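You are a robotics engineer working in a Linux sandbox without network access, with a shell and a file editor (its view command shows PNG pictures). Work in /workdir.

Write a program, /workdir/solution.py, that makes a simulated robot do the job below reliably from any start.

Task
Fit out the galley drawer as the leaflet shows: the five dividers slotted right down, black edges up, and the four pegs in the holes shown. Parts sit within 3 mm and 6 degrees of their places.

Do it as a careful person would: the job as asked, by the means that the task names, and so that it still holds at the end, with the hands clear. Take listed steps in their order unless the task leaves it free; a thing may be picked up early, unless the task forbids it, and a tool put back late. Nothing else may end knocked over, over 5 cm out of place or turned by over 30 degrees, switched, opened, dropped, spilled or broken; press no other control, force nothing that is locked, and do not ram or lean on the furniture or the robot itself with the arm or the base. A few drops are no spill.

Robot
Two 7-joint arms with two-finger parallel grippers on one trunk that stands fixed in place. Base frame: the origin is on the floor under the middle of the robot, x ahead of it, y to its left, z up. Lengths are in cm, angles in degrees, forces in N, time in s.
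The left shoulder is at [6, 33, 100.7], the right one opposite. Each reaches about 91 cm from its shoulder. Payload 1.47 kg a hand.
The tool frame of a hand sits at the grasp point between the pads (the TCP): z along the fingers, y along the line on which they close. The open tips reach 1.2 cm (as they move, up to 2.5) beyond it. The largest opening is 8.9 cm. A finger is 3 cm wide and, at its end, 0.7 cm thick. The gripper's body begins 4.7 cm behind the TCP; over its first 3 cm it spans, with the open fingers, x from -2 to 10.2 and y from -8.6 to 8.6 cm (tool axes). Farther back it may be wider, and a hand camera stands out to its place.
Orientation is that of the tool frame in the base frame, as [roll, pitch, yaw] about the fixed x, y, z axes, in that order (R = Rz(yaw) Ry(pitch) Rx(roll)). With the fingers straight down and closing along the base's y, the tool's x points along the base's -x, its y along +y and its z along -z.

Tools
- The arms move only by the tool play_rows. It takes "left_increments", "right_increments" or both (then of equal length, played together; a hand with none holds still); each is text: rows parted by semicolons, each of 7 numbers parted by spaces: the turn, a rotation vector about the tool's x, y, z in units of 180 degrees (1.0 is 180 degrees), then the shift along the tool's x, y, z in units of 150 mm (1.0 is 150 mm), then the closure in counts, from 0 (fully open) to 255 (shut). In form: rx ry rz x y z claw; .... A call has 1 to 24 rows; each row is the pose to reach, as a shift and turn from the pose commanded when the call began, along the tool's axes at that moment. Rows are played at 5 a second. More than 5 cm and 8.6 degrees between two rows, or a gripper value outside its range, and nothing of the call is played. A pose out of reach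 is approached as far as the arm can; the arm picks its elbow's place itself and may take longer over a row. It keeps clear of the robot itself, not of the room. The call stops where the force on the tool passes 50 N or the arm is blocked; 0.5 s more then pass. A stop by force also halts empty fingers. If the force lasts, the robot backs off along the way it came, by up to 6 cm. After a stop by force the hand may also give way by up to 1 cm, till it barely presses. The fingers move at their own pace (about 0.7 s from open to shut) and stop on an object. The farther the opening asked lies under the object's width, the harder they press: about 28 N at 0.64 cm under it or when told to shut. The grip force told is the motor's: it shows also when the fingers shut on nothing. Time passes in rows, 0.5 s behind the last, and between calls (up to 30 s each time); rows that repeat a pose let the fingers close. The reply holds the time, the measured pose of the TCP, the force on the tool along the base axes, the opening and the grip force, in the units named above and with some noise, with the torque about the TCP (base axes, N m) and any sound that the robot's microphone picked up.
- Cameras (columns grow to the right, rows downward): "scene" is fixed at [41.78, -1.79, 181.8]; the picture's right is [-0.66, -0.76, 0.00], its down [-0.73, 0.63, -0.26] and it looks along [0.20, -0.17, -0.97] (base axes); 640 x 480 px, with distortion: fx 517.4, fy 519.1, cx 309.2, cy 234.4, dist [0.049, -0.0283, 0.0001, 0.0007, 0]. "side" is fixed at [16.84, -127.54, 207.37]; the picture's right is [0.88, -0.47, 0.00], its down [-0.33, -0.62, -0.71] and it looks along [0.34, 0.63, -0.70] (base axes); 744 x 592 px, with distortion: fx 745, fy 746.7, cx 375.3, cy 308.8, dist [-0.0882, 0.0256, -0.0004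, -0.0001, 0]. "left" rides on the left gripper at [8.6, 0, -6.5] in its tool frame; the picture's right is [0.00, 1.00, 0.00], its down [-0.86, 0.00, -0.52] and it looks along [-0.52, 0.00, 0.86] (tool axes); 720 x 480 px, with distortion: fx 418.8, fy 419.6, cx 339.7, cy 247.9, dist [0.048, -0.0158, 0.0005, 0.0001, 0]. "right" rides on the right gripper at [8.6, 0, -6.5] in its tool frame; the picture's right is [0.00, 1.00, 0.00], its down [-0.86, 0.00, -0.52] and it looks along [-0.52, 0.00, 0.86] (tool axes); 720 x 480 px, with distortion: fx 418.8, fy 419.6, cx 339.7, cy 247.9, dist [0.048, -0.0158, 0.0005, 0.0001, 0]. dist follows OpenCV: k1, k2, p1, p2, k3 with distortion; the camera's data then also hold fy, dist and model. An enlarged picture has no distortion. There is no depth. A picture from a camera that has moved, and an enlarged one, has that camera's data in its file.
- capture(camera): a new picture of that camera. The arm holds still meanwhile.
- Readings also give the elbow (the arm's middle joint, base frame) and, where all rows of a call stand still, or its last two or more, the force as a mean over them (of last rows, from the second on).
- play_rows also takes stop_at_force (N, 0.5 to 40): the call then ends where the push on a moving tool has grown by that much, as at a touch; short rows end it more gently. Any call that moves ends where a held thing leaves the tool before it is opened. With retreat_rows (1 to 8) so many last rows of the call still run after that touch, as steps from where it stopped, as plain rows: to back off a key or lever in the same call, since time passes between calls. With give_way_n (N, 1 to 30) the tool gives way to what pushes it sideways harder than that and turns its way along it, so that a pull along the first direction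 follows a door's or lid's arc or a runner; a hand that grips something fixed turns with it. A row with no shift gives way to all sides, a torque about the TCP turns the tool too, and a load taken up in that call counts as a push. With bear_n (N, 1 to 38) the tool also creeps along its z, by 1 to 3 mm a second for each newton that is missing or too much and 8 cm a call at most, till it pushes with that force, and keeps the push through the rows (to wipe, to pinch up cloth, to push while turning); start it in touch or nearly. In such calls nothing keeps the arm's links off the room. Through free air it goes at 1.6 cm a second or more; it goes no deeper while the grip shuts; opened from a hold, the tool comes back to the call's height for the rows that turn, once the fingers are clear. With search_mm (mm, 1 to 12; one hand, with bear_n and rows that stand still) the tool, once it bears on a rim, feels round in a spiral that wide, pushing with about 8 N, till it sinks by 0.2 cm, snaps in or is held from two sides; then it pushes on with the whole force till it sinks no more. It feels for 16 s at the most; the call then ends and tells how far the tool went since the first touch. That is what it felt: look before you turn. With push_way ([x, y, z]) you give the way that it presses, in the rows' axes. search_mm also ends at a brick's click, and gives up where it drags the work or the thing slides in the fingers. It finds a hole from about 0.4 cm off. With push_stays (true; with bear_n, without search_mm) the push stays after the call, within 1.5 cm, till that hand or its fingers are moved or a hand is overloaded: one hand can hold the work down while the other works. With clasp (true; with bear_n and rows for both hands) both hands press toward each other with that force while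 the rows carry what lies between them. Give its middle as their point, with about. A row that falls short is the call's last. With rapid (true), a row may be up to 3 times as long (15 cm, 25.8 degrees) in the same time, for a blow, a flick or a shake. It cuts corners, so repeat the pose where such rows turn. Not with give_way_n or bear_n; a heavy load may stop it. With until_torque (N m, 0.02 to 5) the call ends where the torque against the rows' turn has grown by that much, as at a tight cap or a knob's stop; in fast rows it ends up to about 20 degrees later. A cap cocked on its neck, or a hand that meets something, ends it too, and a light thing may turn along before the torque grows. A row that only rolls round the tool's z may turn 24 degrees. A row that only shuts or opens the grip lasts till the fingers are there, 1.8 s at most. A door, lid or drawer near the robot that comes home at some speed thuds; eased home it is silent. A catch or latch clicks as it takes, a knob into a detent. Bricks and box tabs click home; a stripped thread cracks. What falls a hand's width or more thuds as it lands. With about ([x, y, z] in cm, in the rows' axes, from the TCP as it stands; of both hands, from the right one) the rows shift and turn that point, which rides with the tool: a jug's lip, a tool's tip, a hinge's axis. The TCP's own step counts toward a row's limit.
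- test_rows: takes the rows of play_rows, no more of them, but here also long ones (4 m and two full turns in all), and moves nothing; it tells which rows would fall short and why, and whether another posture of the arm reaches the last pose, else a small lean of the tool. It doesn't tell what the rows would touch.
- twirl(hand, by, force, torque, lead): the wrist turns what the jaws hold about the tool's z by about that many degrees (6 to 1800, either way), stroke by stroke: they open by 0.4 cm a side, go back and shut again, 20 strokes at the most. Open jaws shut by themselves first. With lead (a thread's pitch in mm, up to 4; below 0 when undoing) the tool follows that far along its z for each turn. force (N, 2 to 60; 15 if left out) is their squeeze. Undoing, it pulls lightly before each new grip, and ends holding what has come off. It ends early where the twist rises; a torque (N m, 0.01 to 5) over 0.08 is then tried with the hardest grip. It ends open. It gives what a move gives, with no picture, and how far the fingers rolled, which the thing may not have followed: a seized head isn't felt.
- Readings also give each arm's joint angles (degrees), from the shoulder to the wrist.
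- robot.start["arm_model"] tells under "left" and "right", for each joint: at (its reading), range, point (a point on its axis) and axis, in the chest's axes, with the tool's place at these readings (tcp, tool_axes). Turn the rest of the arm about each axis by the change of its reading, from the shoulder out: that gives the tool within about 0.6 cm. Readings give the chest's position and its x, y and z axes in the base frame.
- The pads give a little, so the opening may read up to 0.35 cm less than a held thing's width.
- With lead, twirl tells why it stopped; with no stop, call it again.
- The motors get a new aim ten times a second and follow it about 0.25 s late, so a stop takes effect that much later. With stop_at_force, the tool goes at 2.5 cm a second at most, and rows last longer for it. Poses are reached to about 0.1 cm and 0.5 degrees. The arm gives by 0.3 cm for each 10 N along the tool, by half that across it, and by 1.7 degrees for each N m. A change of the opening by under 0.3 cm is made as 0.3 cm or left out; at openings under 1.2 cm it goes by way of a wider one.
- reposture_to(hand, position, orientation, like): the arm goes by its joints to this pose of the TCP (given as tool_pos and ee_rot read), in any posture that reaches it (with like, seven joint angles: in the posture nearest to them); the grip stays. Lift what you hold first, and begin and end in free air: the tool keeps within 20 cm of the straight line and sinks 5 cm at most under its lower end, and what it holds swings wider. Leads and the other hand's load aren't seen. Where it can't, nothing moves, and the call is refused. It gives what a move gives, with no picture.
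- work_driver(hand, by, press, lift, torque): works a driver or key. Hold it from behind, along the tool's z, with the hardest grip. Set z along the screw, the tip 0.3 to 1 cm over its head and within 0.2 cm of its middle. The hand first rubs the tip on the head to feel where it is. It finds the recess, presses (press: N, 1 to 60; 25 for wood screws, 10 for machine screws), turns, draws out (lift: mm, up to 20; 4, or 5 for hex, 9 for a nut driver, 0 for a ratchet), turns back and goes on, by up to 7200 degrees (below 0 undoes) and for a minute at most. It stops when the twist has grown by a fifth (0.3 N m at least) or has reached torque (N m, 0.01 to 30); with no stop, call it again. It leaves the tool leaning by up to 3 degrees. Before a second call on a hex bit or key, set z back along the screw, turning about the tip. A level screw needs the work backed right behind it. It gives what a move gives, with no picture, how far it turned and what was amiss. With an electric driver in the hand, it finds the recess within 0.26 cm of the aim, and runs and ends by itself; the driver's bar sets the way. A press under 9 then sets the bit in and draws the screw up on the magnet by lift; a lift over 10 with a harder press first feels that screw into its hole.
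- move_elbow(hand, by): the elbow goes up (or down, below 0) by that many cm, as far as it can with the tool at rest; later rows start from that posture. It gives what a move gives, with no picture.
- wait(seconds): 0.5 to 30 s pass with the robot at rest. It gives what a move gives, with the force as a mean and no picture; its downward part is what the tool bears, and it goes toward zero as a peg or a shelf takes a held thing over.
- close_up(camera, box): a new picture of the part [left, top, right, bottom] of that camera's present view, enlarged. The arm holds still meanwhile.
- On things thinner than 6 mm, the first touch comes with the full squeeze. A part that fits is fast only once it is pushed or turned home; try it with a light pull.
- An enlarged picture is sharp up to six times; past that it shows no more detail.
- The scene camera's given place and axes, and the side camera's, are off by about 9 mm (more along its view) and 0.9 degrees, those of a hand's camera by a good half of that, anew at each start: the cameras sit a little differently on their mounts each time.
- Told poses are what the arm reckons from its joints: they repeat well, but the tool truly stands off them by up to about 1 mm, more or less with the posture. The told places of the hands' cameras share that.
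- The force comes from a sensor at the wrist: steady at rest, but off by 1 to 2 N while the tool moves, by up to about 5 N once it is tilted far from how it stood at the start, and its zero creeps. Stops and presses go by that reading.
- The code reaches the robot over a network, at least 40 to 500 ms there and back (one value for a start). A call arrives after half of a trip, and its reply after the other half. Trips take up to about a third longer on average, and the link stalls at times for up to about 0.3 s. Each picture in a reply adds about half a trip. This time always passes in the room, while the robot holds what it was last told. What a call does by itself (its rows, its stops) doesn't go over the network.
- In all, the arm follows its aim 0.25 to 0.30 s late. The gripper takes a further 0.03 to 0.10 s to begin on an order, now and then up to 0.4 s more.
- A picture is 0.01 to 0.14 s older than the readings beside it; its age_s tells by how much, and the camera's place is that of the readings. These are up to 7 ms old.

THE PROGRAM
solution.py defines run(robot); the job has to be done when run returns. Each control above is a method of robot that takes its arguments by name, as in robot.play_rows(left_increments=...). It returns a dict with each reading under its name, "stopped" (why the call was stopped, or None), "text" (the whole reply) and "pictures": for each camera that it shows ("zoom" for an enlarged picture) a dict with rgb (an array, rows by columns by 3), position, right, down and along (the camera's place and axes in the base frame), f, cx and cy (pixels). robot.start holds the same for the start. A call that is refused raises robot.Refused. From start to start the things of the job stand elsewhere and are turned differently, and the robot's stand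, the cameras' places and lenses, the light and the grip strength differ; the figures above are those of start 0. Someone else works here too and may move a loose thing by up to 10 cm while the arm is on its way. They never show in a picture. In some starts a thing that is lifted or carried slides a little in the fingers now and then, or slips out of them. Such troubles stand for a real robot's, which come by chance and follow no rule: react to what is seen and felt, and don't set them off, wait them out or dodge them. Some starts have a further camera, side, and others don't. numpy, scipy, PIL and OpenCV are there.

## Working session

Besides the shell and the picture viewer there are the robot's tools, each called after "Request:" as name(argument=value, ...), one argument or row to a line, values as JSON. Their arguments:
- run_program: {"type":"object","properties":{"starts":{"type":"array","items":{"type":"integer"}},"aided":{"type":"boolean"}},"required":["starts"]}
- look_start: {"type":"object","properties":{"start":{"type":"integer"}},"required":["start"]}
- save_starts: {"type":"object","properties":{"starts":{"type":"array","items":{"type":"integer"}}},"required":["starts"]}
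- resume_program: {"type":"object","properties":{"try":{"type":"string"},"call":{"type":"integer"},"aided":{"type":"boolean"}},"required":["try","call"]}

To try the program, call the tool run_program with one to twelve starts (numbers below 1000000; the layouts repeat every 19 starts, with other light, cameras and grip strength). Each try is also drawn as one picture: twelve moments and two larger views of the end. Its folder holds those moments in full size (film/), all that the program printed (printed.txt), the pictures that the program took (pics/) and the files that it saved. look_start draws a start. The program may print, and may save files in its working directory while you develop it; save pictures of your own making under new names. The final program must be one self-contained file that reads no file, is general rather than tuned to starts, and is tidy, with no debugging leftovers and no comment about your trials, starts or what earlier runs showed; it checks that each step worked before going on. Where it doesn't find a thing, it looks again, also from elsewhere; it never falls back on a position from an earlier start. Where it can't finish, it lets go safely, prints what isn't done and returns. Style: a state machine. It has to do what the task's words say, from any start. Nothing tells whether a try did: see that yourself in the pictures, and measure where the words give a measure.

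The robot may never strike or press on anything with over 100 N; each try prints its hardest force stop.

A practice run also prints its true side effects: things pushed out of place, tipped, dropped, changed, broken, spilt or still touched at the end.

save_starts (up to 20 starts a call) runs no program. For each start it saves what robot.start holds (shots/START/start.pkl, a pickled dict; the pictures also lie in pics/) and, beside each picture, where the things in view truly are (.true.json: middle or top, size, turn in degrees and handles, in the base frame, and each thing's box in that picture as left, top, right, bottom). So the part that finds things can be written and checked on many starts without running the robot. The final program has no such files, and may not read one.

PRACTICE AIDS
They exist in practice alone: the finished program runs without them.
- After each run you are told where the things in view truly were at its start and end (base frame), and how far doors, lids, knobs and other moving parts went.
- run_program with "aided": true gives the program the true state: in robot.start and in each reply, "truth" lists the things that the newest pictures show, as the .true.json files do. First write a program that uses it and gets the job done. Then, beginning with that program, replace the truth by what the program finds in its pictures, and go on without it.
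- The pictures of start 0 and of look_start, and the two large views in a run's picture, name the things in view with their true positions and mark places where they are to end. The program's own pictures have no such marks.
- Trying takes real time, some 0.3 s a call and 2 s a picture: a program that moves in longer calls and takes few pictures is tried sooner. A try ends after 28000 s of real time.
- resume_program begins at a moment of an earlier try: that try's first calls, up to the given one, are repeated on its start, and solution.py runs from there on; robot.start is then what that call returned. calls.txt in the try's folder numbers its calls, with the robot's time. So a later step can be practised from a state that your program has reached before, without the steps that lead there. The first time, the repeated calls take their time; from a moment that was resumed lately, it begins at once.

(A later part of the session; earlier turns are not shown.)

```bash
cd /workdir && cat mod/10_geometry.py mod/20_arm.py
```

```text
"""Fit out the galley drawer: three cross dividers, two comb dividers, then four pegs.

Things are found by scanning pictures for their patterns, and measured by fitting their edges.
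The drawer serves to calibrate the cameras. A planner chooses hands and grasps, with a handover
where no single grasp serves both ends. The job itself is the state machine in class Job.

Lengths are in cm, angles in degrees, forces in N. Poses are 4 x 4 matrices in the base frame.
"""
from collections import namedtuple
from contextlib import suppress
from functools import cache
from itertools import chain, islice, permutations, product

import cv2
import numpy as np
from scipy.ndimage import gaussian_filter1d, map_coordinates
from scipy.spatial import ConvexHull
from scipy.spatial.transform import Rotation

HANDS = ("left", "right")
OTHER = {"left": "right", "right": "left"}
SIDE = {"left": 1, "right": -1}
X, Y, Z = np.eye(3)
inverse = np.linalg.inv
length = np.linalg.norm


class Setback(Exception):
    """A step did not work; the state machine looks again and tries anew."""

    weight = 1


class DeadEnd(Setback):
    """No plan was found; another look seldom changes that."""

    weight = 5


class Slip(Setback):
    """A part has left the fingers near `spot`."""

    def __init__(self, part, spot):
        super().__init__(f"the {part.name} has slipped from the fingers")
        self.part, self.spot = part, spot


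# ------------------------------------------------------------------------------------ geometry

def unit(v):
    return v / np.maximum(length(v, axis=-1, keepdims=True), 1e-12)


def dot(a, b):
    return (a * b).sum(-1)


def times(matrix, v):
    return (matrix @ np.asarray(v)[..., None])[..., 0]


def transposed(matrix):
    return np.swapaxes(matrix, -1, -2)


def spin(axis, angle):
    """Rotation matrices about unit axes; axes and angles broadcast."""
    angle = np.radians(angle)[..., None, None]
    skew = np.cross(np.eye(3), np.asarray(axis, float)[..., None, :])
    return np.eye(3) + np.sin(angle) * skew + (1 - np.cos(angle)) * (skew @ skew)


def angle_about(axis, a, b):
    """The turn about `axis` that brings a towards b."""
    return np.degrees(np.arctan2(dot(axis, np.cross(a, b)),
                                 dot(a, b) - dot(a, axis) * dot(b, axis)))


def angle_between(a, b):
    return np.degrees(np.arccos(np.clip(dot(unit(a), unit(b)), -1, 1)))


def pose(rotation=np.eye(3), position=(0, 0, 0)):
    rotation, position = np.asarray(rotation, float), np.asarray(position, float)
    result = np.zeros(np.broadcast_shapes(rotation.shape[:-2], position.shape[:-1]) + (4, 4))
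    result[..., :3, :3], result[..., :3, 3], result[..., 3, 3] = rotation, position, 1
    return result


def apply(frame, points):
    """Points of a frame in that frame's parent; for a stack of frames, one set for each."""
    origin = frame[:, None, :3, 3] if frame.ndim > 2 else frame[:3, 3]
    return np.asarray(points, float) @ transposed(frame[..., :3, :3]) + origin


def shifted(frame, by):
    return pose(position=by) @ frame


def twist(x):
    """The pose for a shift (x[:3]) and a rotation vector (x[3:]), or a stack of them."""
    return pose(spin(unit(x[..., 3:]), length(x[..., 3:], axis=-1)), x[..., :3])


def untwist(frame):
    return np.r_[frame[:3, 3], Rotation.from_matrix(frame[:3, :3]).as_rotvec(degrees=True)]


def apart(a, b, shift, turn):
    """Whether two poses differ by more than this."""
    between = untwist(inverse(a) @ b)
    return length(between[:3]) > shift or length(between[3:]) > turn


def frame_along(axis, beside=Z):
    """Axes whose z is `axis` and whose x is as near to `beside` as can be."""
    z = unit(np.asarray(axis, float))
    y = unit(np.cross(z, beside + np.array([1e-4, 0, 2e-4])))
    return np.stack([np.cross(y, z), y, z], -1)


class Boxes:
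    """A set of oriented boxes: the shape of a thing, of a hand or of all that is in the way."""

    def __init__(self, frames=np.zeros((0, 4, 4)), halves=np.zeros((0, 3))):
        self.frames, self.halves = frames, halves

    @classmethod
    def spanning(cls, *spans):
        """Boxes from (x0, x1, y0, y1, z0, z1)."""
        spans = np.array(spans, float).reshape(-1, 3, 2)
        return cls(pose(position=spans.mean(2)), abs(spans[..., 1] - spans[..., 0]) / 2)

    def __add__(self, other):
        return Boxes(np.concatenate([self.frames, other.frames]),
                     np.concatenate([self.halves, other.halves]))

    def at(self, frame):
        return Boxes(frame @ self.frames, self.halves)

    def corners(self):
        local = np.array(list(product((-1, 1), repeat=3))) * self.halves[:, None]
        return local @ transposed(self.frames[:, :3, :3]) + self.frames[:, None, :3, 3]

    def edge_points(self, count):
        ends = self.corners()[:, [(k, k | bit) for k in range(8) for bit in (1, 2, 4) if not k & bit]]
        return np.linspace(ends[:, :, 0], ends[:, :, 1], count).reshape(-1, 3)

    def gaps(self, others, poses=np.eye(4)[None], enough=3.0):
        """For each pose of these boxes their least gap to `others`, counted up to `enough`."""
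        least = np.full(len(poses), enough)
        into = inverse(others.frames)
        for first in range(0, len(poses), 500):
            frames = poses[first:first + 500, None] @ self.frames
            middles = np.tensordot(frames[..., 3], into[:, :3], (2, 2))
            apart = length(np.maximum(abs(middles) - others.halves, 0), axis=-1)
            p, i, j = np.nonzero(apart < length(self.halves, axis=1)[:, None] + enough)
            mine = transposed((into[j] @ frames[p, i])[:, :3, :3])
            crossed = np.cross(mine[:, :, None], np.eye(3)).reshape(-1, 9, 3)
            axes = np.concatenate([mine, np.broadcast_to(np.eye(3), mine.shape), unit(crossed)], 1)
            split = (abs(times(axes, middles[p, i, j])) - times(abs(axes), others.halves[j])
                     - times(abs(axes @ transposed(mine)), self.halves[i]))
            split[length(axes, axis=2) < 0.5] = -np.inf
            np.minimum.at(least, first + p, split.max(1))
        return least

    def gap(self, others, enough=3.0):
        return self.gaps(others, enough=enough)[0]

    def hide(self, eye, points, shrink=0.04):
        """Which of the points lie behind a box as seen from `eye`."""
        into = inverse(self.frames)
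        start = into[:, :3, :3] @ np.ascontiguousarray(points.T) + into[:, :3, 3:]
        way = times(into, np.r_[eye, 1])[:, :3, None] - start + 1e-9
        halves = np.copysign(self.halves[..., None] - shrink, way)
        enter, leave = ((-halves - start) / way).max(1), ((halves - start) / way).min(1)
        return ((enter < leave) & (leave > 0) & (leave < 1)).any(0)


POINT = Boxes.spanning(np.zeros(6))


# ---------------------------------------------------------------------------------------- robot

FULL_OPENING = 8.88
CAMERA_MOUNT = pose(spin(Z, 90) @ spin(X, -31.15), (8.63, 0, -6.46))


def tip_depth(opening):
    """How far the fingertips reach beyond the TCP."""
    return 5.5 * np.sqrt(1 - ((opening / 2 - 0.9) / 5.5) ** 2) - 2.99


def hand_shape(width, play=0.0):
    """The gripper, its camera and the flange in the tool frame, as it opens by `play`."""
    tip, back = tip_depth(width), tip_depth(width + play)
    inner, outer = width / 2, (width + play) / 2
    spans = [(-2.5, 2.5, -4.8, 4.8, -7.7, -4.6), (-5.6, 4.4, -5.3, 5.3, -12.5, -7.7),
             (-4, 4, -5.1, 5.1, -18, -12.5), (-6.9, 4.4, -5.5, 5.5, -28, -18),
             (6.2, 10.4, -2, 2, -10.5, -4.7), (3, 8, -1, 1, -16, -9)]
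    for s in (-1, 1):
        spans += [(-half, half, s * inner, s * out, low, high) for half, out, low, high in (
            (1.5, inner + 0.7, back - 1, tip), (1.5, outer + 0.75, back - 4, back),
            (0.8, outer + 1.5, back - 4, back - 0.7), (1.5, outer + 2.4, back - 7, tip - 3.9),
            (1, outer + 3.3, back - 7, tip - 4.9), (0.8, max(6.4, outer + 4.2), -9.5, tip - 5.7))]
    return Boxes.spanning(*spans)


def tool_axes(heading, tilt, roll=0):
    """Fingers leaning by `tilt` from straight down towards `heading`; with no roll, camera on top."""
    return spin(Z, heading) @ spin(Y, -np.asarray(tilt)) @ spin(X, 180) @ spin(Z, roll)


class Arm:
    """Kinematics of one arm, as screws about its joint axes at zero angles."""

    EASY = np.array([20, 10, 0, 110, 0, 60, 20.0])
    STRAIN = 1 / np.array([90, 120, 70, np.inf, 90, 90, 130])

    def __init__(self, start, hand):
        model = start["arm_model"][hand]
        frame = pose(np.array(start["chest axes"]).T, start["chest position"])
        self.range = np.array(model["range"])
        self.axes, self.points = [], []
        for angle, point, axis in zip(model["at"], model["point"], model["axis"]):
            point, axis = apply(frame, point), unit(frame[:3, :3] @ axis)
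            self.axes.append(axis)
            self.points.append(point)
            back = spin(axis, -angle)
            frame = pose(back, point - back @ point) @ frame
        axes = Rotation.from_matrix(np.array(model["tool_axes"]).T).as_matrix()
        self.home = frame @ pose(axes, model["tcp"])
        self.shoulder, self.elbow, self.wrist = (self.points[i] for i in (0, 3, 4))
        self.span = length(self.elbow - self.shoulder) + length(self.wrist - self.elbow)
        self.wrist_in_tool = apply(inverse(self.home), self.wrist)

    def links(self, joints):
        frames = [np.eye(4)]
        for axis, point, angle in zip(self.axes, self.points, np.asarray(joints, float).T):
            turn = spin(axis, angle)
            frames.append(frames[-1] @ pose(turn, point - turn @ point))
        return frames[1:]

    def tool(self, joints):
        return self.links(joints)[-1] @ self.home

    def shape(self, joints):
        """Upper arm, forearm and wrist."""
        links = self.links(joints)
        elbow, wrist = apply(links[2], self.elbow), apply(links[4], self.wrist)
        flange = apply(links[6] @ self.home, self.wrist_in_tool * Z)
        shape = Boxes()
        for a, b, link, half in ((self.shoulder, elbow, 3, (9, 7, 6)),
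                                 (elbow, wrist, 5, (9, 6.5, 5)), (wrist, flange, 5, (6, 5, 4.5))):
            frame = pose(frame_along(b - a, links[link][:3, :3] @ self.axes[link]), (a + b) / 2)
            shape += Boxes(frame[None], np.array([half + length(b - a) / 2 * Z]))
        return shape

    def slack(self, tools):
        """How far the arm could still stretch at these tool poses; below 0 is out of reach."""
        axis = tools[..., :3, 2]
        way = self.shoulder - tools[..., :3, 3] - self.wrist_in_tool[2] * axis
        across = length(np.cross(way, axis), axis=-1) - length(self.wrist_in_tool[:2])
        return self.span - np.hypot(dot(way, axis), across)

    def postures(self, tool, near=None):
        """Joint angles that reach a tool pose, by a sweep of the last joint; the easiest first."""
        axes, shoulder, elbow = self.axes, self.shoulder, self.elbow
        motion = tool @ inverse(self.home)
        q7 = np.arange(-170, 171.0, 2)
        undo = spin(axes[6], -q7)
        wrist = apply(motion, self.points[6] + undo @ (self.wrist - self.points[6])) - shoulder
        upper, fore = shoulder - elbow, self.wrist - elbow
        bend = (dot(upper, upper) + dot(fore, fore) - dot(wrist, wrist)) / (
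            2 * length(upper) * length(fore))
        q7, undo, wrist, bend = (v[abs(bend) < 1] for v in (q7, undo, wrist, bend))
        link6 = motion[:3, :3] @ undo
        q4 = (angle_about(axes[3], fore, upper) - np.degrees(np.arccos(bend))) % 360
        turn4 = spin(axes[3], q4)
        bent, line = turn4 @ fore - upper, unit(wrist)
        aim = spin(unit(np.cross(bent, line)), angle_between(bent, line))
        axis5, axis6 = aim @ turn4 @ axes[4], link6 @ axes[5]
        along = dot(axis5, line) * dot(axis6, line)
        a, b = dot(axis5, axis6) - along, dot(np.cross(line, axis5), axis6)
        cosine = -along / np.maximum(np.hypot(a, b), 1e-9)
        found = []
        for swing, lift in product((1, -1), repeat=2):
            swivel = np.arctan2(b, a) + swing * np.arccos(np.clip(cosine, -1, 1))
            link3 = spin(line, np.degrees(swivel)) @ aim
            rest = transposed(link3 @ turn4) @ link6
            q5 = angle_about(axes[4], axes[5], rest @ axes[5])
            q6 = -angle_about(axes[5], axes[4], transposed(rest) @ axes[4])
            q2 = lift * angle_between(link3 @ axes[2], axes[2])
            turn2 = spin(axes[1], q2)
            q1 = angle_about(axes[0], turn2 @ axes[2], link3 @ axes[2])
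            rest = transposed(spin(axes[0], q1) @ turn2) @ link3
            q3 = angle_about(axes[2], axes[1], rest @ axes[1])
            found.append(np.stack([q1, q2, q3, q4, q5, q6, q7], 1)[abs(cosine) < 1])
        found = np.concatenate(found)
        room = np.minimum(found - self.range[:, 0], self.range[:, 1] - found)
        cost = (((found - self.EASY) * self.STRAIN) ** 2).sum(1) + np.exp(-room / 8).sum(1) * 3
        if near is not None:
            cost += (((found - near) / 120) ** 2).sum(1)
        order = np.argsort(cost)
        return found[order[room[order].min(1) > 6]]


class Hand:
    """An arm with its gripper, as last read, and the part that it holds."""

    def __init__(self, name, start):
        self.name, self.arm = name, Arm(start, name)
        self.claw = 0
        self.part = self.hold = None
        self.read(start)

    def read(self, reply):
        angles, position, joints, self.opening, force = (
            reply[f"{self.name}_{key}"]
            for key in ("ee_rot", "tool_pos", "joint angles", "grip_width", "ft_force"))
        self.tool = pose(Rotation.from_euler("xyz", angles, degrees=True).as_matrix(), position)
        self.joints, self.force = np.array(joints), np.array(force)
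        if self.part:
            self.part.pose = self.tool @ self.hold

    def take(self, part):
        """Notes where in the fingers the part is."""
        self.part, self.hold = part, inverse(self.tool) @ part.pose

    def shape(self):
        """The hand and what it holds, in the tool frame."""
        return hand_shape(self.opening) + (self.part.shape.at(self.hold) if self.part else Boxes())

    def boxes(self):
        return self.arm.shape(self.joints) + hand_shape(self.opening).at(self.tool)


class Rig:
    """The robot's controls."""

    def __init__(self, robot):
        self.robot = robot
        self.hands = {name: Hand(name, robot.start) for name in HANDS}
        self.cameras = {name: Camera(name) for name in {*robot.start["pictures"], *HANDS}}
        self.fixed = {name: View(self.cameras[name], picture, Boxes())
                      for name, picture in sorted(robot.start["pictures"].items())
                      if name not in HANDS}

    def command(self, control, **arguments):
        held = {hand: hand.part.position for hand in self.hands.values() if hand.part}
        reply = getattr(self.robot, control)(**arguments)
        for hand in self.hands.values():
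            hand.read(reply)
        for hand, last in held.items():
            if hand.opening < 0.3:
                part, hand.part = hand.part, None
                raise Slip(part, (last + part.position) / 2)
        return reply

    def settle(self):
        self.command("wait", seconds=0.5)

    def look(self, camera, points=None):
        """A new view; with `points` a fixed camera's picture is enlarged around them."""
        shape = sum((hand.boxes() for hand in self.hands.values()), Boxes())
        if points is None:
            picture = self.robot.capture(camera=camera)["pictures"][camera]
        else:
            whole = self.fixed[camera]
            pixels = whole.project(points)
            low = np.clip(pixels.min(0) - 15, 0, whole.size - 100)
            high = np.clip(pixels.max(0) + 15, low + 100, whole.size)
            box = [int(value) for value in (*low, *high)]
            picture = self.robot.close_up(camera=camera, box=box)["pictures"]["zoom"]
        return View(self.cameras[camera], picture, shape)

    def play(self, hand, steps, **options):
        """Plays twists from the present pose as rows; tells whether all were played."""
        text = ";".join(" ".join(f"{value:.6f}" for value in np.r_[step[3:] / 180, step[:3] / 15])
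                        + f" {hand.claw}" for step in steps)
        return not self.command("play_rows", **{f"{hand.name}_increments": text}, **options)["stopped"]

    def grip(self, hand, opening):
        hand.claw = int(round(255 * (1 - np.clip(opening / FULL_OPENING, 0, 1))))
        self.play(hand, [np.zeros(6)])

    def slide(self, hand, goal, step=1.5, touch=None, **options):
        """Moves straight to a pose, `step` cm a row; tells whether nothing stopped it."""
        way = untwist(inverse(hand.tool) @ goal)
        if length(way[3:]) < 0.2:
            way[3:] = 0
        count = int(max(length(way[:3]) / step, length(way[3:]) / (3 * step))) + 1
        poses = [twist(way * k / count) for k in range(count + 1)]
        if touch:
            options["stop_at_force"] = touch
        return all(self.play(hand, [untwist(inverse(poses[k]) @ p) for p in poses[k + 1:k + 25]],
                             **options) for k in range(0, count, 24))

    def repose(self, hand, joints):
        """Moves the joints straight to a posture, in short legs; tells whether the tool got there."""
        path = hand.arm.tool(np.linspace(hand.joints, joints, 9))[:, :3, 3]
        swing, middle = abs(joints - hand.joints).max(), (hand.joints + joints) / 2
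        if (swing > 75 or length(path - np.linspace(path[0], path[-1], 9), axis=1).max() > 12
                or path[:, 2].min() < path[[0, -1], 2].min() - 3):
            return self.repose_by(hand, middle, joints)
        tool = hand.arm.tool(joints)
        angles = Rotation.from_matrix(tool[:3, :3]).as_euler("xyz", degrees=True)
        try:
            self.command("reposture_to", hand=hand.name, position=tool[:3, 3].tolist(),
                         orientation=angles.tolist(), like=joints.tolist())
        except self.robot.Refused:
            if swing > 20:
                return self.repose_by(hand, middle, joints)
            self.slide(hand, tool, 1.0, touch=15)
        return not apart(tool, hand.tool, 1, 3)

    def repose_by(self, hand, *route):
        """Goes through postures; gives up where the arm strays from them."""
        return (all(self.repose(hand, joints) and abs(joints - hand.joints).max() < 10
                    for joints in route[:-1]) and self.repose(hand, route[-1]))
```

```bash
cd /workdir && cat mod/30_things.py
```

```text
# --------------------------------------------------------------------------------------- things

# Edge samples in a thing's frame. `rise` points to the side on which `channel` is higher.
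Edges = namedtuple("Edges", "point along rise channel")
# A way to rest on the table: the pose over a spot of it, the tolerances of that pose, and the
# marks (x, y, z, cue, weight) by which a scan knows it, tried at these turns about the vertical.
Stance = namedtuple("Stance", "rest play marks turns")
FLAT_PLAY = (1.5, 1.5, 0.001, 0.001, 0.001, 5)


def line(a, b, rise, channel, spacing=0.8):
    a, b = np.array(a, float), np.array(b, float)
    count = max(3, round(length(b - a) / spacing))
    along = unit(b - a)
    return [(point, along, rise, channel) for point in a + np.outer(np.arange(0.5, count) / count, b - a)]


def ring(count):
    return spin(Z, np.arange(count) * 360 / count) @ X


def outline(span, eye, channel):
    """The silhouette of a box whose surroundings are higher in `channel`."""
    bounds, samples = np.reshape(span, (3, 2)), []
    for (i, j), (m, n) in product(((0, 1), (1, 2), (2, 0)), product((0, 1), repeat=2)):
        normals = np.eye(3)[[i, j]] * [[2 * m - 1], [2 * n - 1]]
        ends = bounds.T.copy()
        ends[:, i], ends[:, j] = bounds[i, m], bounds[j, n]
        middle, reach = ends.mean(0), (ends[1] - ends[0]) / 2
        if np.prod(normals @ (eye - middle)) < 0 and length(reach) > 0.2:
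            reach *= 1 - 0.08 / length(reach)
            samples += line(middle - reach, middle + reach, normals.sum(0), channel)
    return samples


def marks(xs, ys, zs, cue, weight):
    """A grid of marks that share `weight`."""
    grid = list(product(xs, ys, zs))
    return [(*point, cue, weight / len(grid)) for point in grid]


class Thing:
    name = "thing"
    shape = Boxes()
    stances = ()
    alike = pose()[None]
    hides_own_edges = False
    EXCESS = 0.12   # how far its boxes may stand out beyond it

    def __init__(self, frame, play=None):
        self.pose, self.play = frame, play or self.stances[0].play
        self.agreement = None

    @property
    def position(self):
        return self.pose[:3, 3]

    def boxes(self):
        return self.shape.at(self.pose)

    def look_alikes(self):
        """Its pose, and those that a scan cannot tell from it."""
        return [self.pose]

    def screens(self, things):
        """The boxes that may hide its edges."""
        return joined({*things, self} - (set() if self.hides_own_edges else {self}))

    def freedom(self, play=None):
        """How it may stand off its supposed pose: a level pivot, and tolerances of a twist there."""
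        along = self.pose[:3, 0 if abs(self.pose[2, 0]) < 0.7 else 2]
        return pose(spin(Z, angle_about(Z, X, along)), self.position), np.array(play or self.play)


def joined(things):
    return sum((thing.boxes() for thing in things), Boxes())


def table_top(height):
    return Boxes.spanning((47, 140, -100, 100, 0, height))


class Drawer(Thing):
    """Origin on the table under the box; x towards the divider end, y towards the back."""

    name = "drawer"
    hides_own_edges = True
    INNER, OUTER, FLOOR, RIM = (16, 10.8), (17.2, 12), 1.6, 6.8
    HOLES = tuple(product((-13.5, -10, -6.5), (-8, -4, 0, 4, 8)))
    CROSS_GROOVES, COMB_GROOVES = (-2, 4, 10), (-3.6, 3.6)
    shape = Boxes.spanning((-17.2, 17.2, -12, 12, 0, FLOOR), (-17.2, 17.2, 10.8, 12, FLOOR, RIM),
                           (-17.2, 17.2, -12, -10.8, FLOOR, RIM), (16, 17.2, -12, 12, FLOOR, RIM),
                           (-17.2, -16, -12, 12, FLOOR, RIM), (-18, 18, -13.5, -12, 0, 7.8),
                           (-2, 2, -14.2, -13.5, 2, 6))
    stances = [Stance(pose(), FLAT_PLAY,
                      marks((-13.5, -10, -6.5), (-8, -4, 0, 4, 8), [FLOOR], "dark", 0.5)
                      + marks(range(-15, 16, 5), [-12.75], [7.8], "dark", 0.2)
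                      + marks((-14.8, -4, 5, 14.5), (-9.4, 2, 9.4), [FLOOR], "pale", 0.4)
                      + marks(range(-15, 16, 6), (-11.4, 11.4), [RIM], "pale", -0.3)
                      + marks((-16.6, 16.6), (-8, 0, 8), [RIM], "pale", -0.2),
                      np.arange(0, 360, 2.5))]

    def edges(self, eye):
        (a, b), (outer_a, outer_b), floor, rim = self.INNER, self.OUTER, self.FLOOR, self.RIM
        samples = [((*hole, floor) + 0.5 * way, np.cross(Z, way), way, "blue")
                   for hole in self.HOLES for way in ring(8)]
        samples += line((1 - a, outer_b, rim), (a - 1, outer_b, rim), -Y, "red", 1.2)
        for s in (-1, 1):
            samples += line((1 - a, s * b, floor), (a - 1, s * b, floor), s * Y + Z, "warm", 1.2)
            samples += line((s * a, 1 - b, floor), (s * a, b - 1, floor), s * X + Z, "warm", 1.2)
            if s * eye[1] < b - 2:
                samples += line((1 - a, s * b, rim), (a - 1, s * b, rim), s * Y, "red", 1.2)
            if s * eye[0] < a - 2:
                samples += line((s * a, 1 - b, rim), (s * a, b - 1, rim), s * X, "red", 1.2)
            samples += line((s * outer_a, -b, rim), (s * outer_a, b, rim), -s * X, "red", 1.2)
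        return samples


class Leaflet(Thing):
    """Origin on the table under the middle of its lower edge; x away from the reader."""

    name = "leaflet"
    HALF_WIDTH, HEIGHT = 21, 29.7
    SHEET = pose(spin(Y, 30))
    shape = (Boxes.spanning((-0.3, 1, -21.3, 21.3, 0, 30)).at(SHEET)
             + Boxes.spanning((0, 16, -21.3, 21.3, 0, 1)))
    stances = [Stance(pose(), FLAT_PLAY, marks([0.3], range(-18, 19, 6), [0.6], "pale", 0.4)
                      + marks([-1.2], range(-18, 19, 6), [0.6], "pale", -0.4)
                      + [mark for up in (3, 8, 13) for y, weight in ((20.3, 0.2), (22.2, -0.2))
                         for mark in marks([up * 0.577], (-y, y), [up], "pale", weight)],
                      range(0, 360, 3))]

    def edges(self, eye):
        foot, head = (apply(self.SHEET, up * Z) for up in (0, self.HEIGHT))
        side = self.HALF_WIDTH * Y
        return (line(foot - side, foot + side, -head, "warm", 1.5)
                + line(foot + side, head + side, Y, "warm", 1.5)
                + line(foot - side, head - side, -Y, "warm", 1.5))


class Board(Thing):
    """The rack in which the dividers of one kind stand, one slot for each."""

    name = "parts board"

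    def __init__(self, frame, kind):
        super().__init__(frame, FLAT_PLAY)
        self.kind, half = kind, kind.HALF_LENGTH + 0.2
        self.shape = Boxes.spanning((*kind.BOARD, 0, 1.8), *(
            (-half, half, y - 0.35, y + 0.35, 0.4, 1.8) for y in self.slots(kind)))

    @staticmethod
    def slots(kind):
        return 5 * (np.arange(kind.COUNT) - (kind.COUNT - 1) / 2)

    def holds(self, divider):
        x, y, _ = apply(inverse(self.pose), divider.position)
        return abs(x) < 1.5 and abs(y - self.slots(self.kind)).min() < 0.7


class Shade(Thing):
    """The dark gap between a hand's pads, in the tool frame; edges in it cannot be trusted."""

    shape = Boxes.spanning((-1.3, 1.3, -1.5, 1.5, -4, 1.3))


class Part(Thing):
    """A thing to be fitted; origin in its middle, z up as it sits in the drawer."""

    LOOSE_PLAY = (0.4, 0.4, 0.4, 4, 4, 4)

    def __init__(self, frame, play=None):
        super().__init__(frame, play)
        self.seat = None

    @property
    def upright(self):
        return self.pose[2, 2] > 0.98


def divider_stances(strips, half_length):
    xs = [x for a, b in strips for x in np.linspace(a + 0.4, b - 0.4, round((b - a) / 1.4))]
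    gaps = [(b + c) / 2 for (_, b), (c, _) in zip(strips, strips[1:])]
    pattern = (marks(xs, [0], [5.4], "dark", 1)
               + marks((-half_length - 1, half_length + 1), [0], [5.4], "dark", -0.2)
               + marks(xs[::2], (-1.2, 1.2), [5.4], "dark", -0.3))
    if gaps:
        pattern += marks(gaps, [0], [5.4], "dark", -0.15)
    return [Stance(pose(position=2.9 * Z), (1.5, 0.4, 0.05, 0.5, 0.1, 2), pattern, range(0, 180, 2))]


class Divider(Part):
    """x along its length, z towards the black edge."""

    THICKNESS = 0.6
    ENTRY, HOVER = 5.2, 0.8
    STRIPS = NOTCHES = NOTCH_SPAN = ()
    HALF_LENGTH = 0
    LOOSE_PLAY = (0.5, 0.3, 0.3, 4, 1.5, 1.5)
    RESTS = spin(X, [0, 90, 180, 270])

    def ridge(self):
        """The ends of its highest long line; the middle of its upper face where it lies flat."""
        y, z = self.pose[2, 1:3]
        spot = np.array([0, 0.3 * np.sign(y), 2.5 * np.sign(z) * (abs(z) > 0.15)])
        return apply(self.pose, spot + np.outer((-1, 1), self.HALF_LENGTH * X))

    def edges(self, eye):
        face, end, foot = 0.3 * np.sign(eye[1]), self.HALF_LENGTH, -1 if self.upright else -2.4
        # From the side of the foot, the wood hides all of a black strip but its near rim.
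        black = sorted((1.07 * face, -1.07 * face if eye[2] > 2.5 else face))
        samples = [sample for a, b in self.STRIPS
                   for sample in outline((a, b, *black, 2.38, 2.51), eye, "red")]
        if abs(unit(eye)[1]) > 0.25:
            cuts = [(x + side, *self.NOTCH_SPAN) for x in self.NOTCHES for side in (-0.35, 0.35)]
            for x, low, high in cuts + [(-end, foot, 2.2), (end, foot, 2.2)]:
                samples += line((x, face, max(low, foot)), (x, face, high), X, "light", 0.6)
            for y in () if self.upright else (face, -face) if unit(eye)[2] < -0.3 else [face]:
                samples += line((-end, y, -2.5), (end, y, -2.5), Z, "light")
        return samples


class Cross(Divider):
    name = "cross divider"
    COUNT = 3
    HALF_LENGTH = 11.25
    NOTCHES, NOTCH_SPAN = (-3.6, 3.6), (0, 2)
    BOARD = (-12.5, 12.5, -7.5, 7.5)
    STRIPS = ((-11.25, -4.17), (-3.03, 3.03), (4.17, 11.25))
    shape = Boxes.spanning((-11.25, 11.25, -0.3, 0.3, -2.5, 2.5))
    stances = divider_stances(STRIPS, HALF_LENGTH)
    alike = pose(spin(Z, [0, 180]))


class Comb(Divider):
    """The end at +x goes into the drawer's end wall."""

    name = "comb divider"
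    COUNT = 2
    HALF_LENGTH = 10
    STRIPS = ((-10, 10),)
    NOTCHES, NOTCH_SPAN = (-8.38, -2.38, 3.62), (-2, 0)
    BOARD = (-11.5, 11.5, -11, 5)
    shape = Boxes.spanning((-10, 10, -0.3, 0.3, -2.5, 2.5))
    stances = divider_stances(STRIPS, HALF_LENGTH)

    def look_alikes(self):
        return [self.pose, self.pose @ pose(spin(Z, 180))]


def peg_stance(tilt, height, play):
    axis = spin(Y, tilt) @ Z
    pattern = [(along * axis[0], aside, round(height + along * axis[2]), "orange", 0.1)
               for along, aside in product((-2.5, -1.2, 0, 1.2, 2.5), (-0.3, 0.3))]
    return Stance(pose(spin(Y, tilt), height * Z), play, pattern, range(0, 360, 10) if tilt else [0])


class Peg(Part):
    """The pin is at -z."""

    name = "peg"
    COUNT = 4
    ENTRY, HOVER = 1.0, 0.4
    THICKNESS, EXCESS = 2.0, 0.5
    RESTS = spin(Y, [90, -90])
    shape = Boxes.spanning((-1, 1, -1, 1, -2.5, 3.5), (-0.5, 0.5, -0.5, 0.5, -3.5, -2.5))
    alike = pose(spin(Z, np.arange(0, 360, 15)))
    stances = [peg_stance(0, 4.1, (0.8, 0.8, 0.6, 0.5, 0.5, 0.1)),
               peg_stance(90, 1, (1, 0.6, 0.03, 0.1, 0.3, 10)),
               peg_stance(90, 2.7, (1, 0.6, 0.1, 0.1, 1, 10))]
    tumbles = [peg_stance(tilt, height, (0.7, 0.7, 0.7, 14, 14, 14))
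               for tilt, heights in ((0, (7, 11)), (25, (3.5, 5)), (50, (3, 4.5, 6.5)),
                                     (72, (2, 3.5, 5, 7)), (90, (4, 6, 8))) for height in heights]
    # Rims of the turned profile: radius, height, slope of the surface normal above and below.
    RIMS = ((0.73, 3.5, 90, 45), (1, 3.23, 45, 0), (1, -2.5, 0, -90), (0.5, -3.38, 0, -45),
            (0.38, -3.5, -45, -90))

    def edges(self, eye):
        samples, heading, away = [], angle_about(Z, X, eye), max(length(eye[:2]), 1e-6)
        for radius, low, high in ((1, -2.3, 3.1), (0.5, -3.35, -2.55)):
            for s in (-1, 1) if away > 1.5 else ():
                out = spin(Z, heading + s * np.degrees(np.arccos(radius / away))) @ X
                samples += line(radius * out + low * Z, radius * out + high * Z, -out, "orange", 0.3)
        for (radius, z, *slopes), out in product(self.RIMS, ring(24)):
            point = radius * out + z * Z
            normals = [out * np.cos(s) + Z * np.sin(s) for s in np.radians(slopes)]
            if np.prod(normals @ (eye - point)) < 0:
                samples.append((point, np.cross(Z, out), -np.sum(normals, 0), "orange"))
        return [sample for sample in samples if not self.under_shoulder(sample[0], eye)]

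    def look_alikes(self):
        end_for_end = pose(spin(Y, 180), Z)
        return [self.pose] + [self.pose @ end_for_end] * (not self.upright or self.play[4] > 1)

    def ridge(self):
        return apply(self.pose, [-2.5 * Z, 3.5 * Z]) + frame_along(self.pose[:3, 2])[:, 0]

    def stood_like(self, goal):
        """The pose with the pin's tip as at `goal`, turned no more than is needed to stand upright."""
        lean = angle_between(self.pose[:3, 2], goal[:3, 2])
        axes = self.pose[:3, :3] if lean < 1.5 else frame_along(goal[:3, 2], self.pose[:3, 0])
        return pose(axes, apply(goal, -3.5 * Z) + 3.5 * axes[:, 2])

    @staticmethod
    def under_shoulder(point, eye):
        """Whether the body covers a point of the pin, or lies behind it."""
        if point[2] > -2.52:
            return False
        return length((point + (eye - point) * (-2.5 - point[2]) / (eye[2] - point[2]))[:2]) < 1.1


class Seat:
    """A place in the drawer for a kind of part; `frame` is the part's pose in the drawer's."""

    PLAY = (0.15, 0.15, 0.4, 1, 1, 0.4)

    def __init__(self, kind, x, y):
        self.kind = kind
        self.frame = pose(spin(Z, 90 * (kind is Cross)), (x, y, Drawer.FLOOR + 2.5))

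    def holds(self, part, drawer):
        """Whether a part sits here; it can seem lower than the floor allows, but not be so."""
        goal = drawer.pose @ self.frame
        miss = np.maximum(part.position - goal[:3, 3], (-np.inf, -np.inf, 0))
        turned = self.kind is not Peg and abs(dot(part.pose[:3, 0], goal[:3, 1])) > 0.06
        return (type(part) is self.kind and length(miss) < 0.3 and not turned
                and angle_between(part.pose[:3, 2], Z) < 5)

    def __str__(self):
        return "{} at ({:g}, {:g}) in the drawer".format(self.kind.name, *self.frame[:2, 3])


def divider_seats():
    return ([Seat(Cross, x, 0) for x in reversed(Drawer.CROSS_GROOVES)]
            + [Seat(Comb, 6.38, y) for y in reversed(Drawer.COMB_GROOVES)])
```

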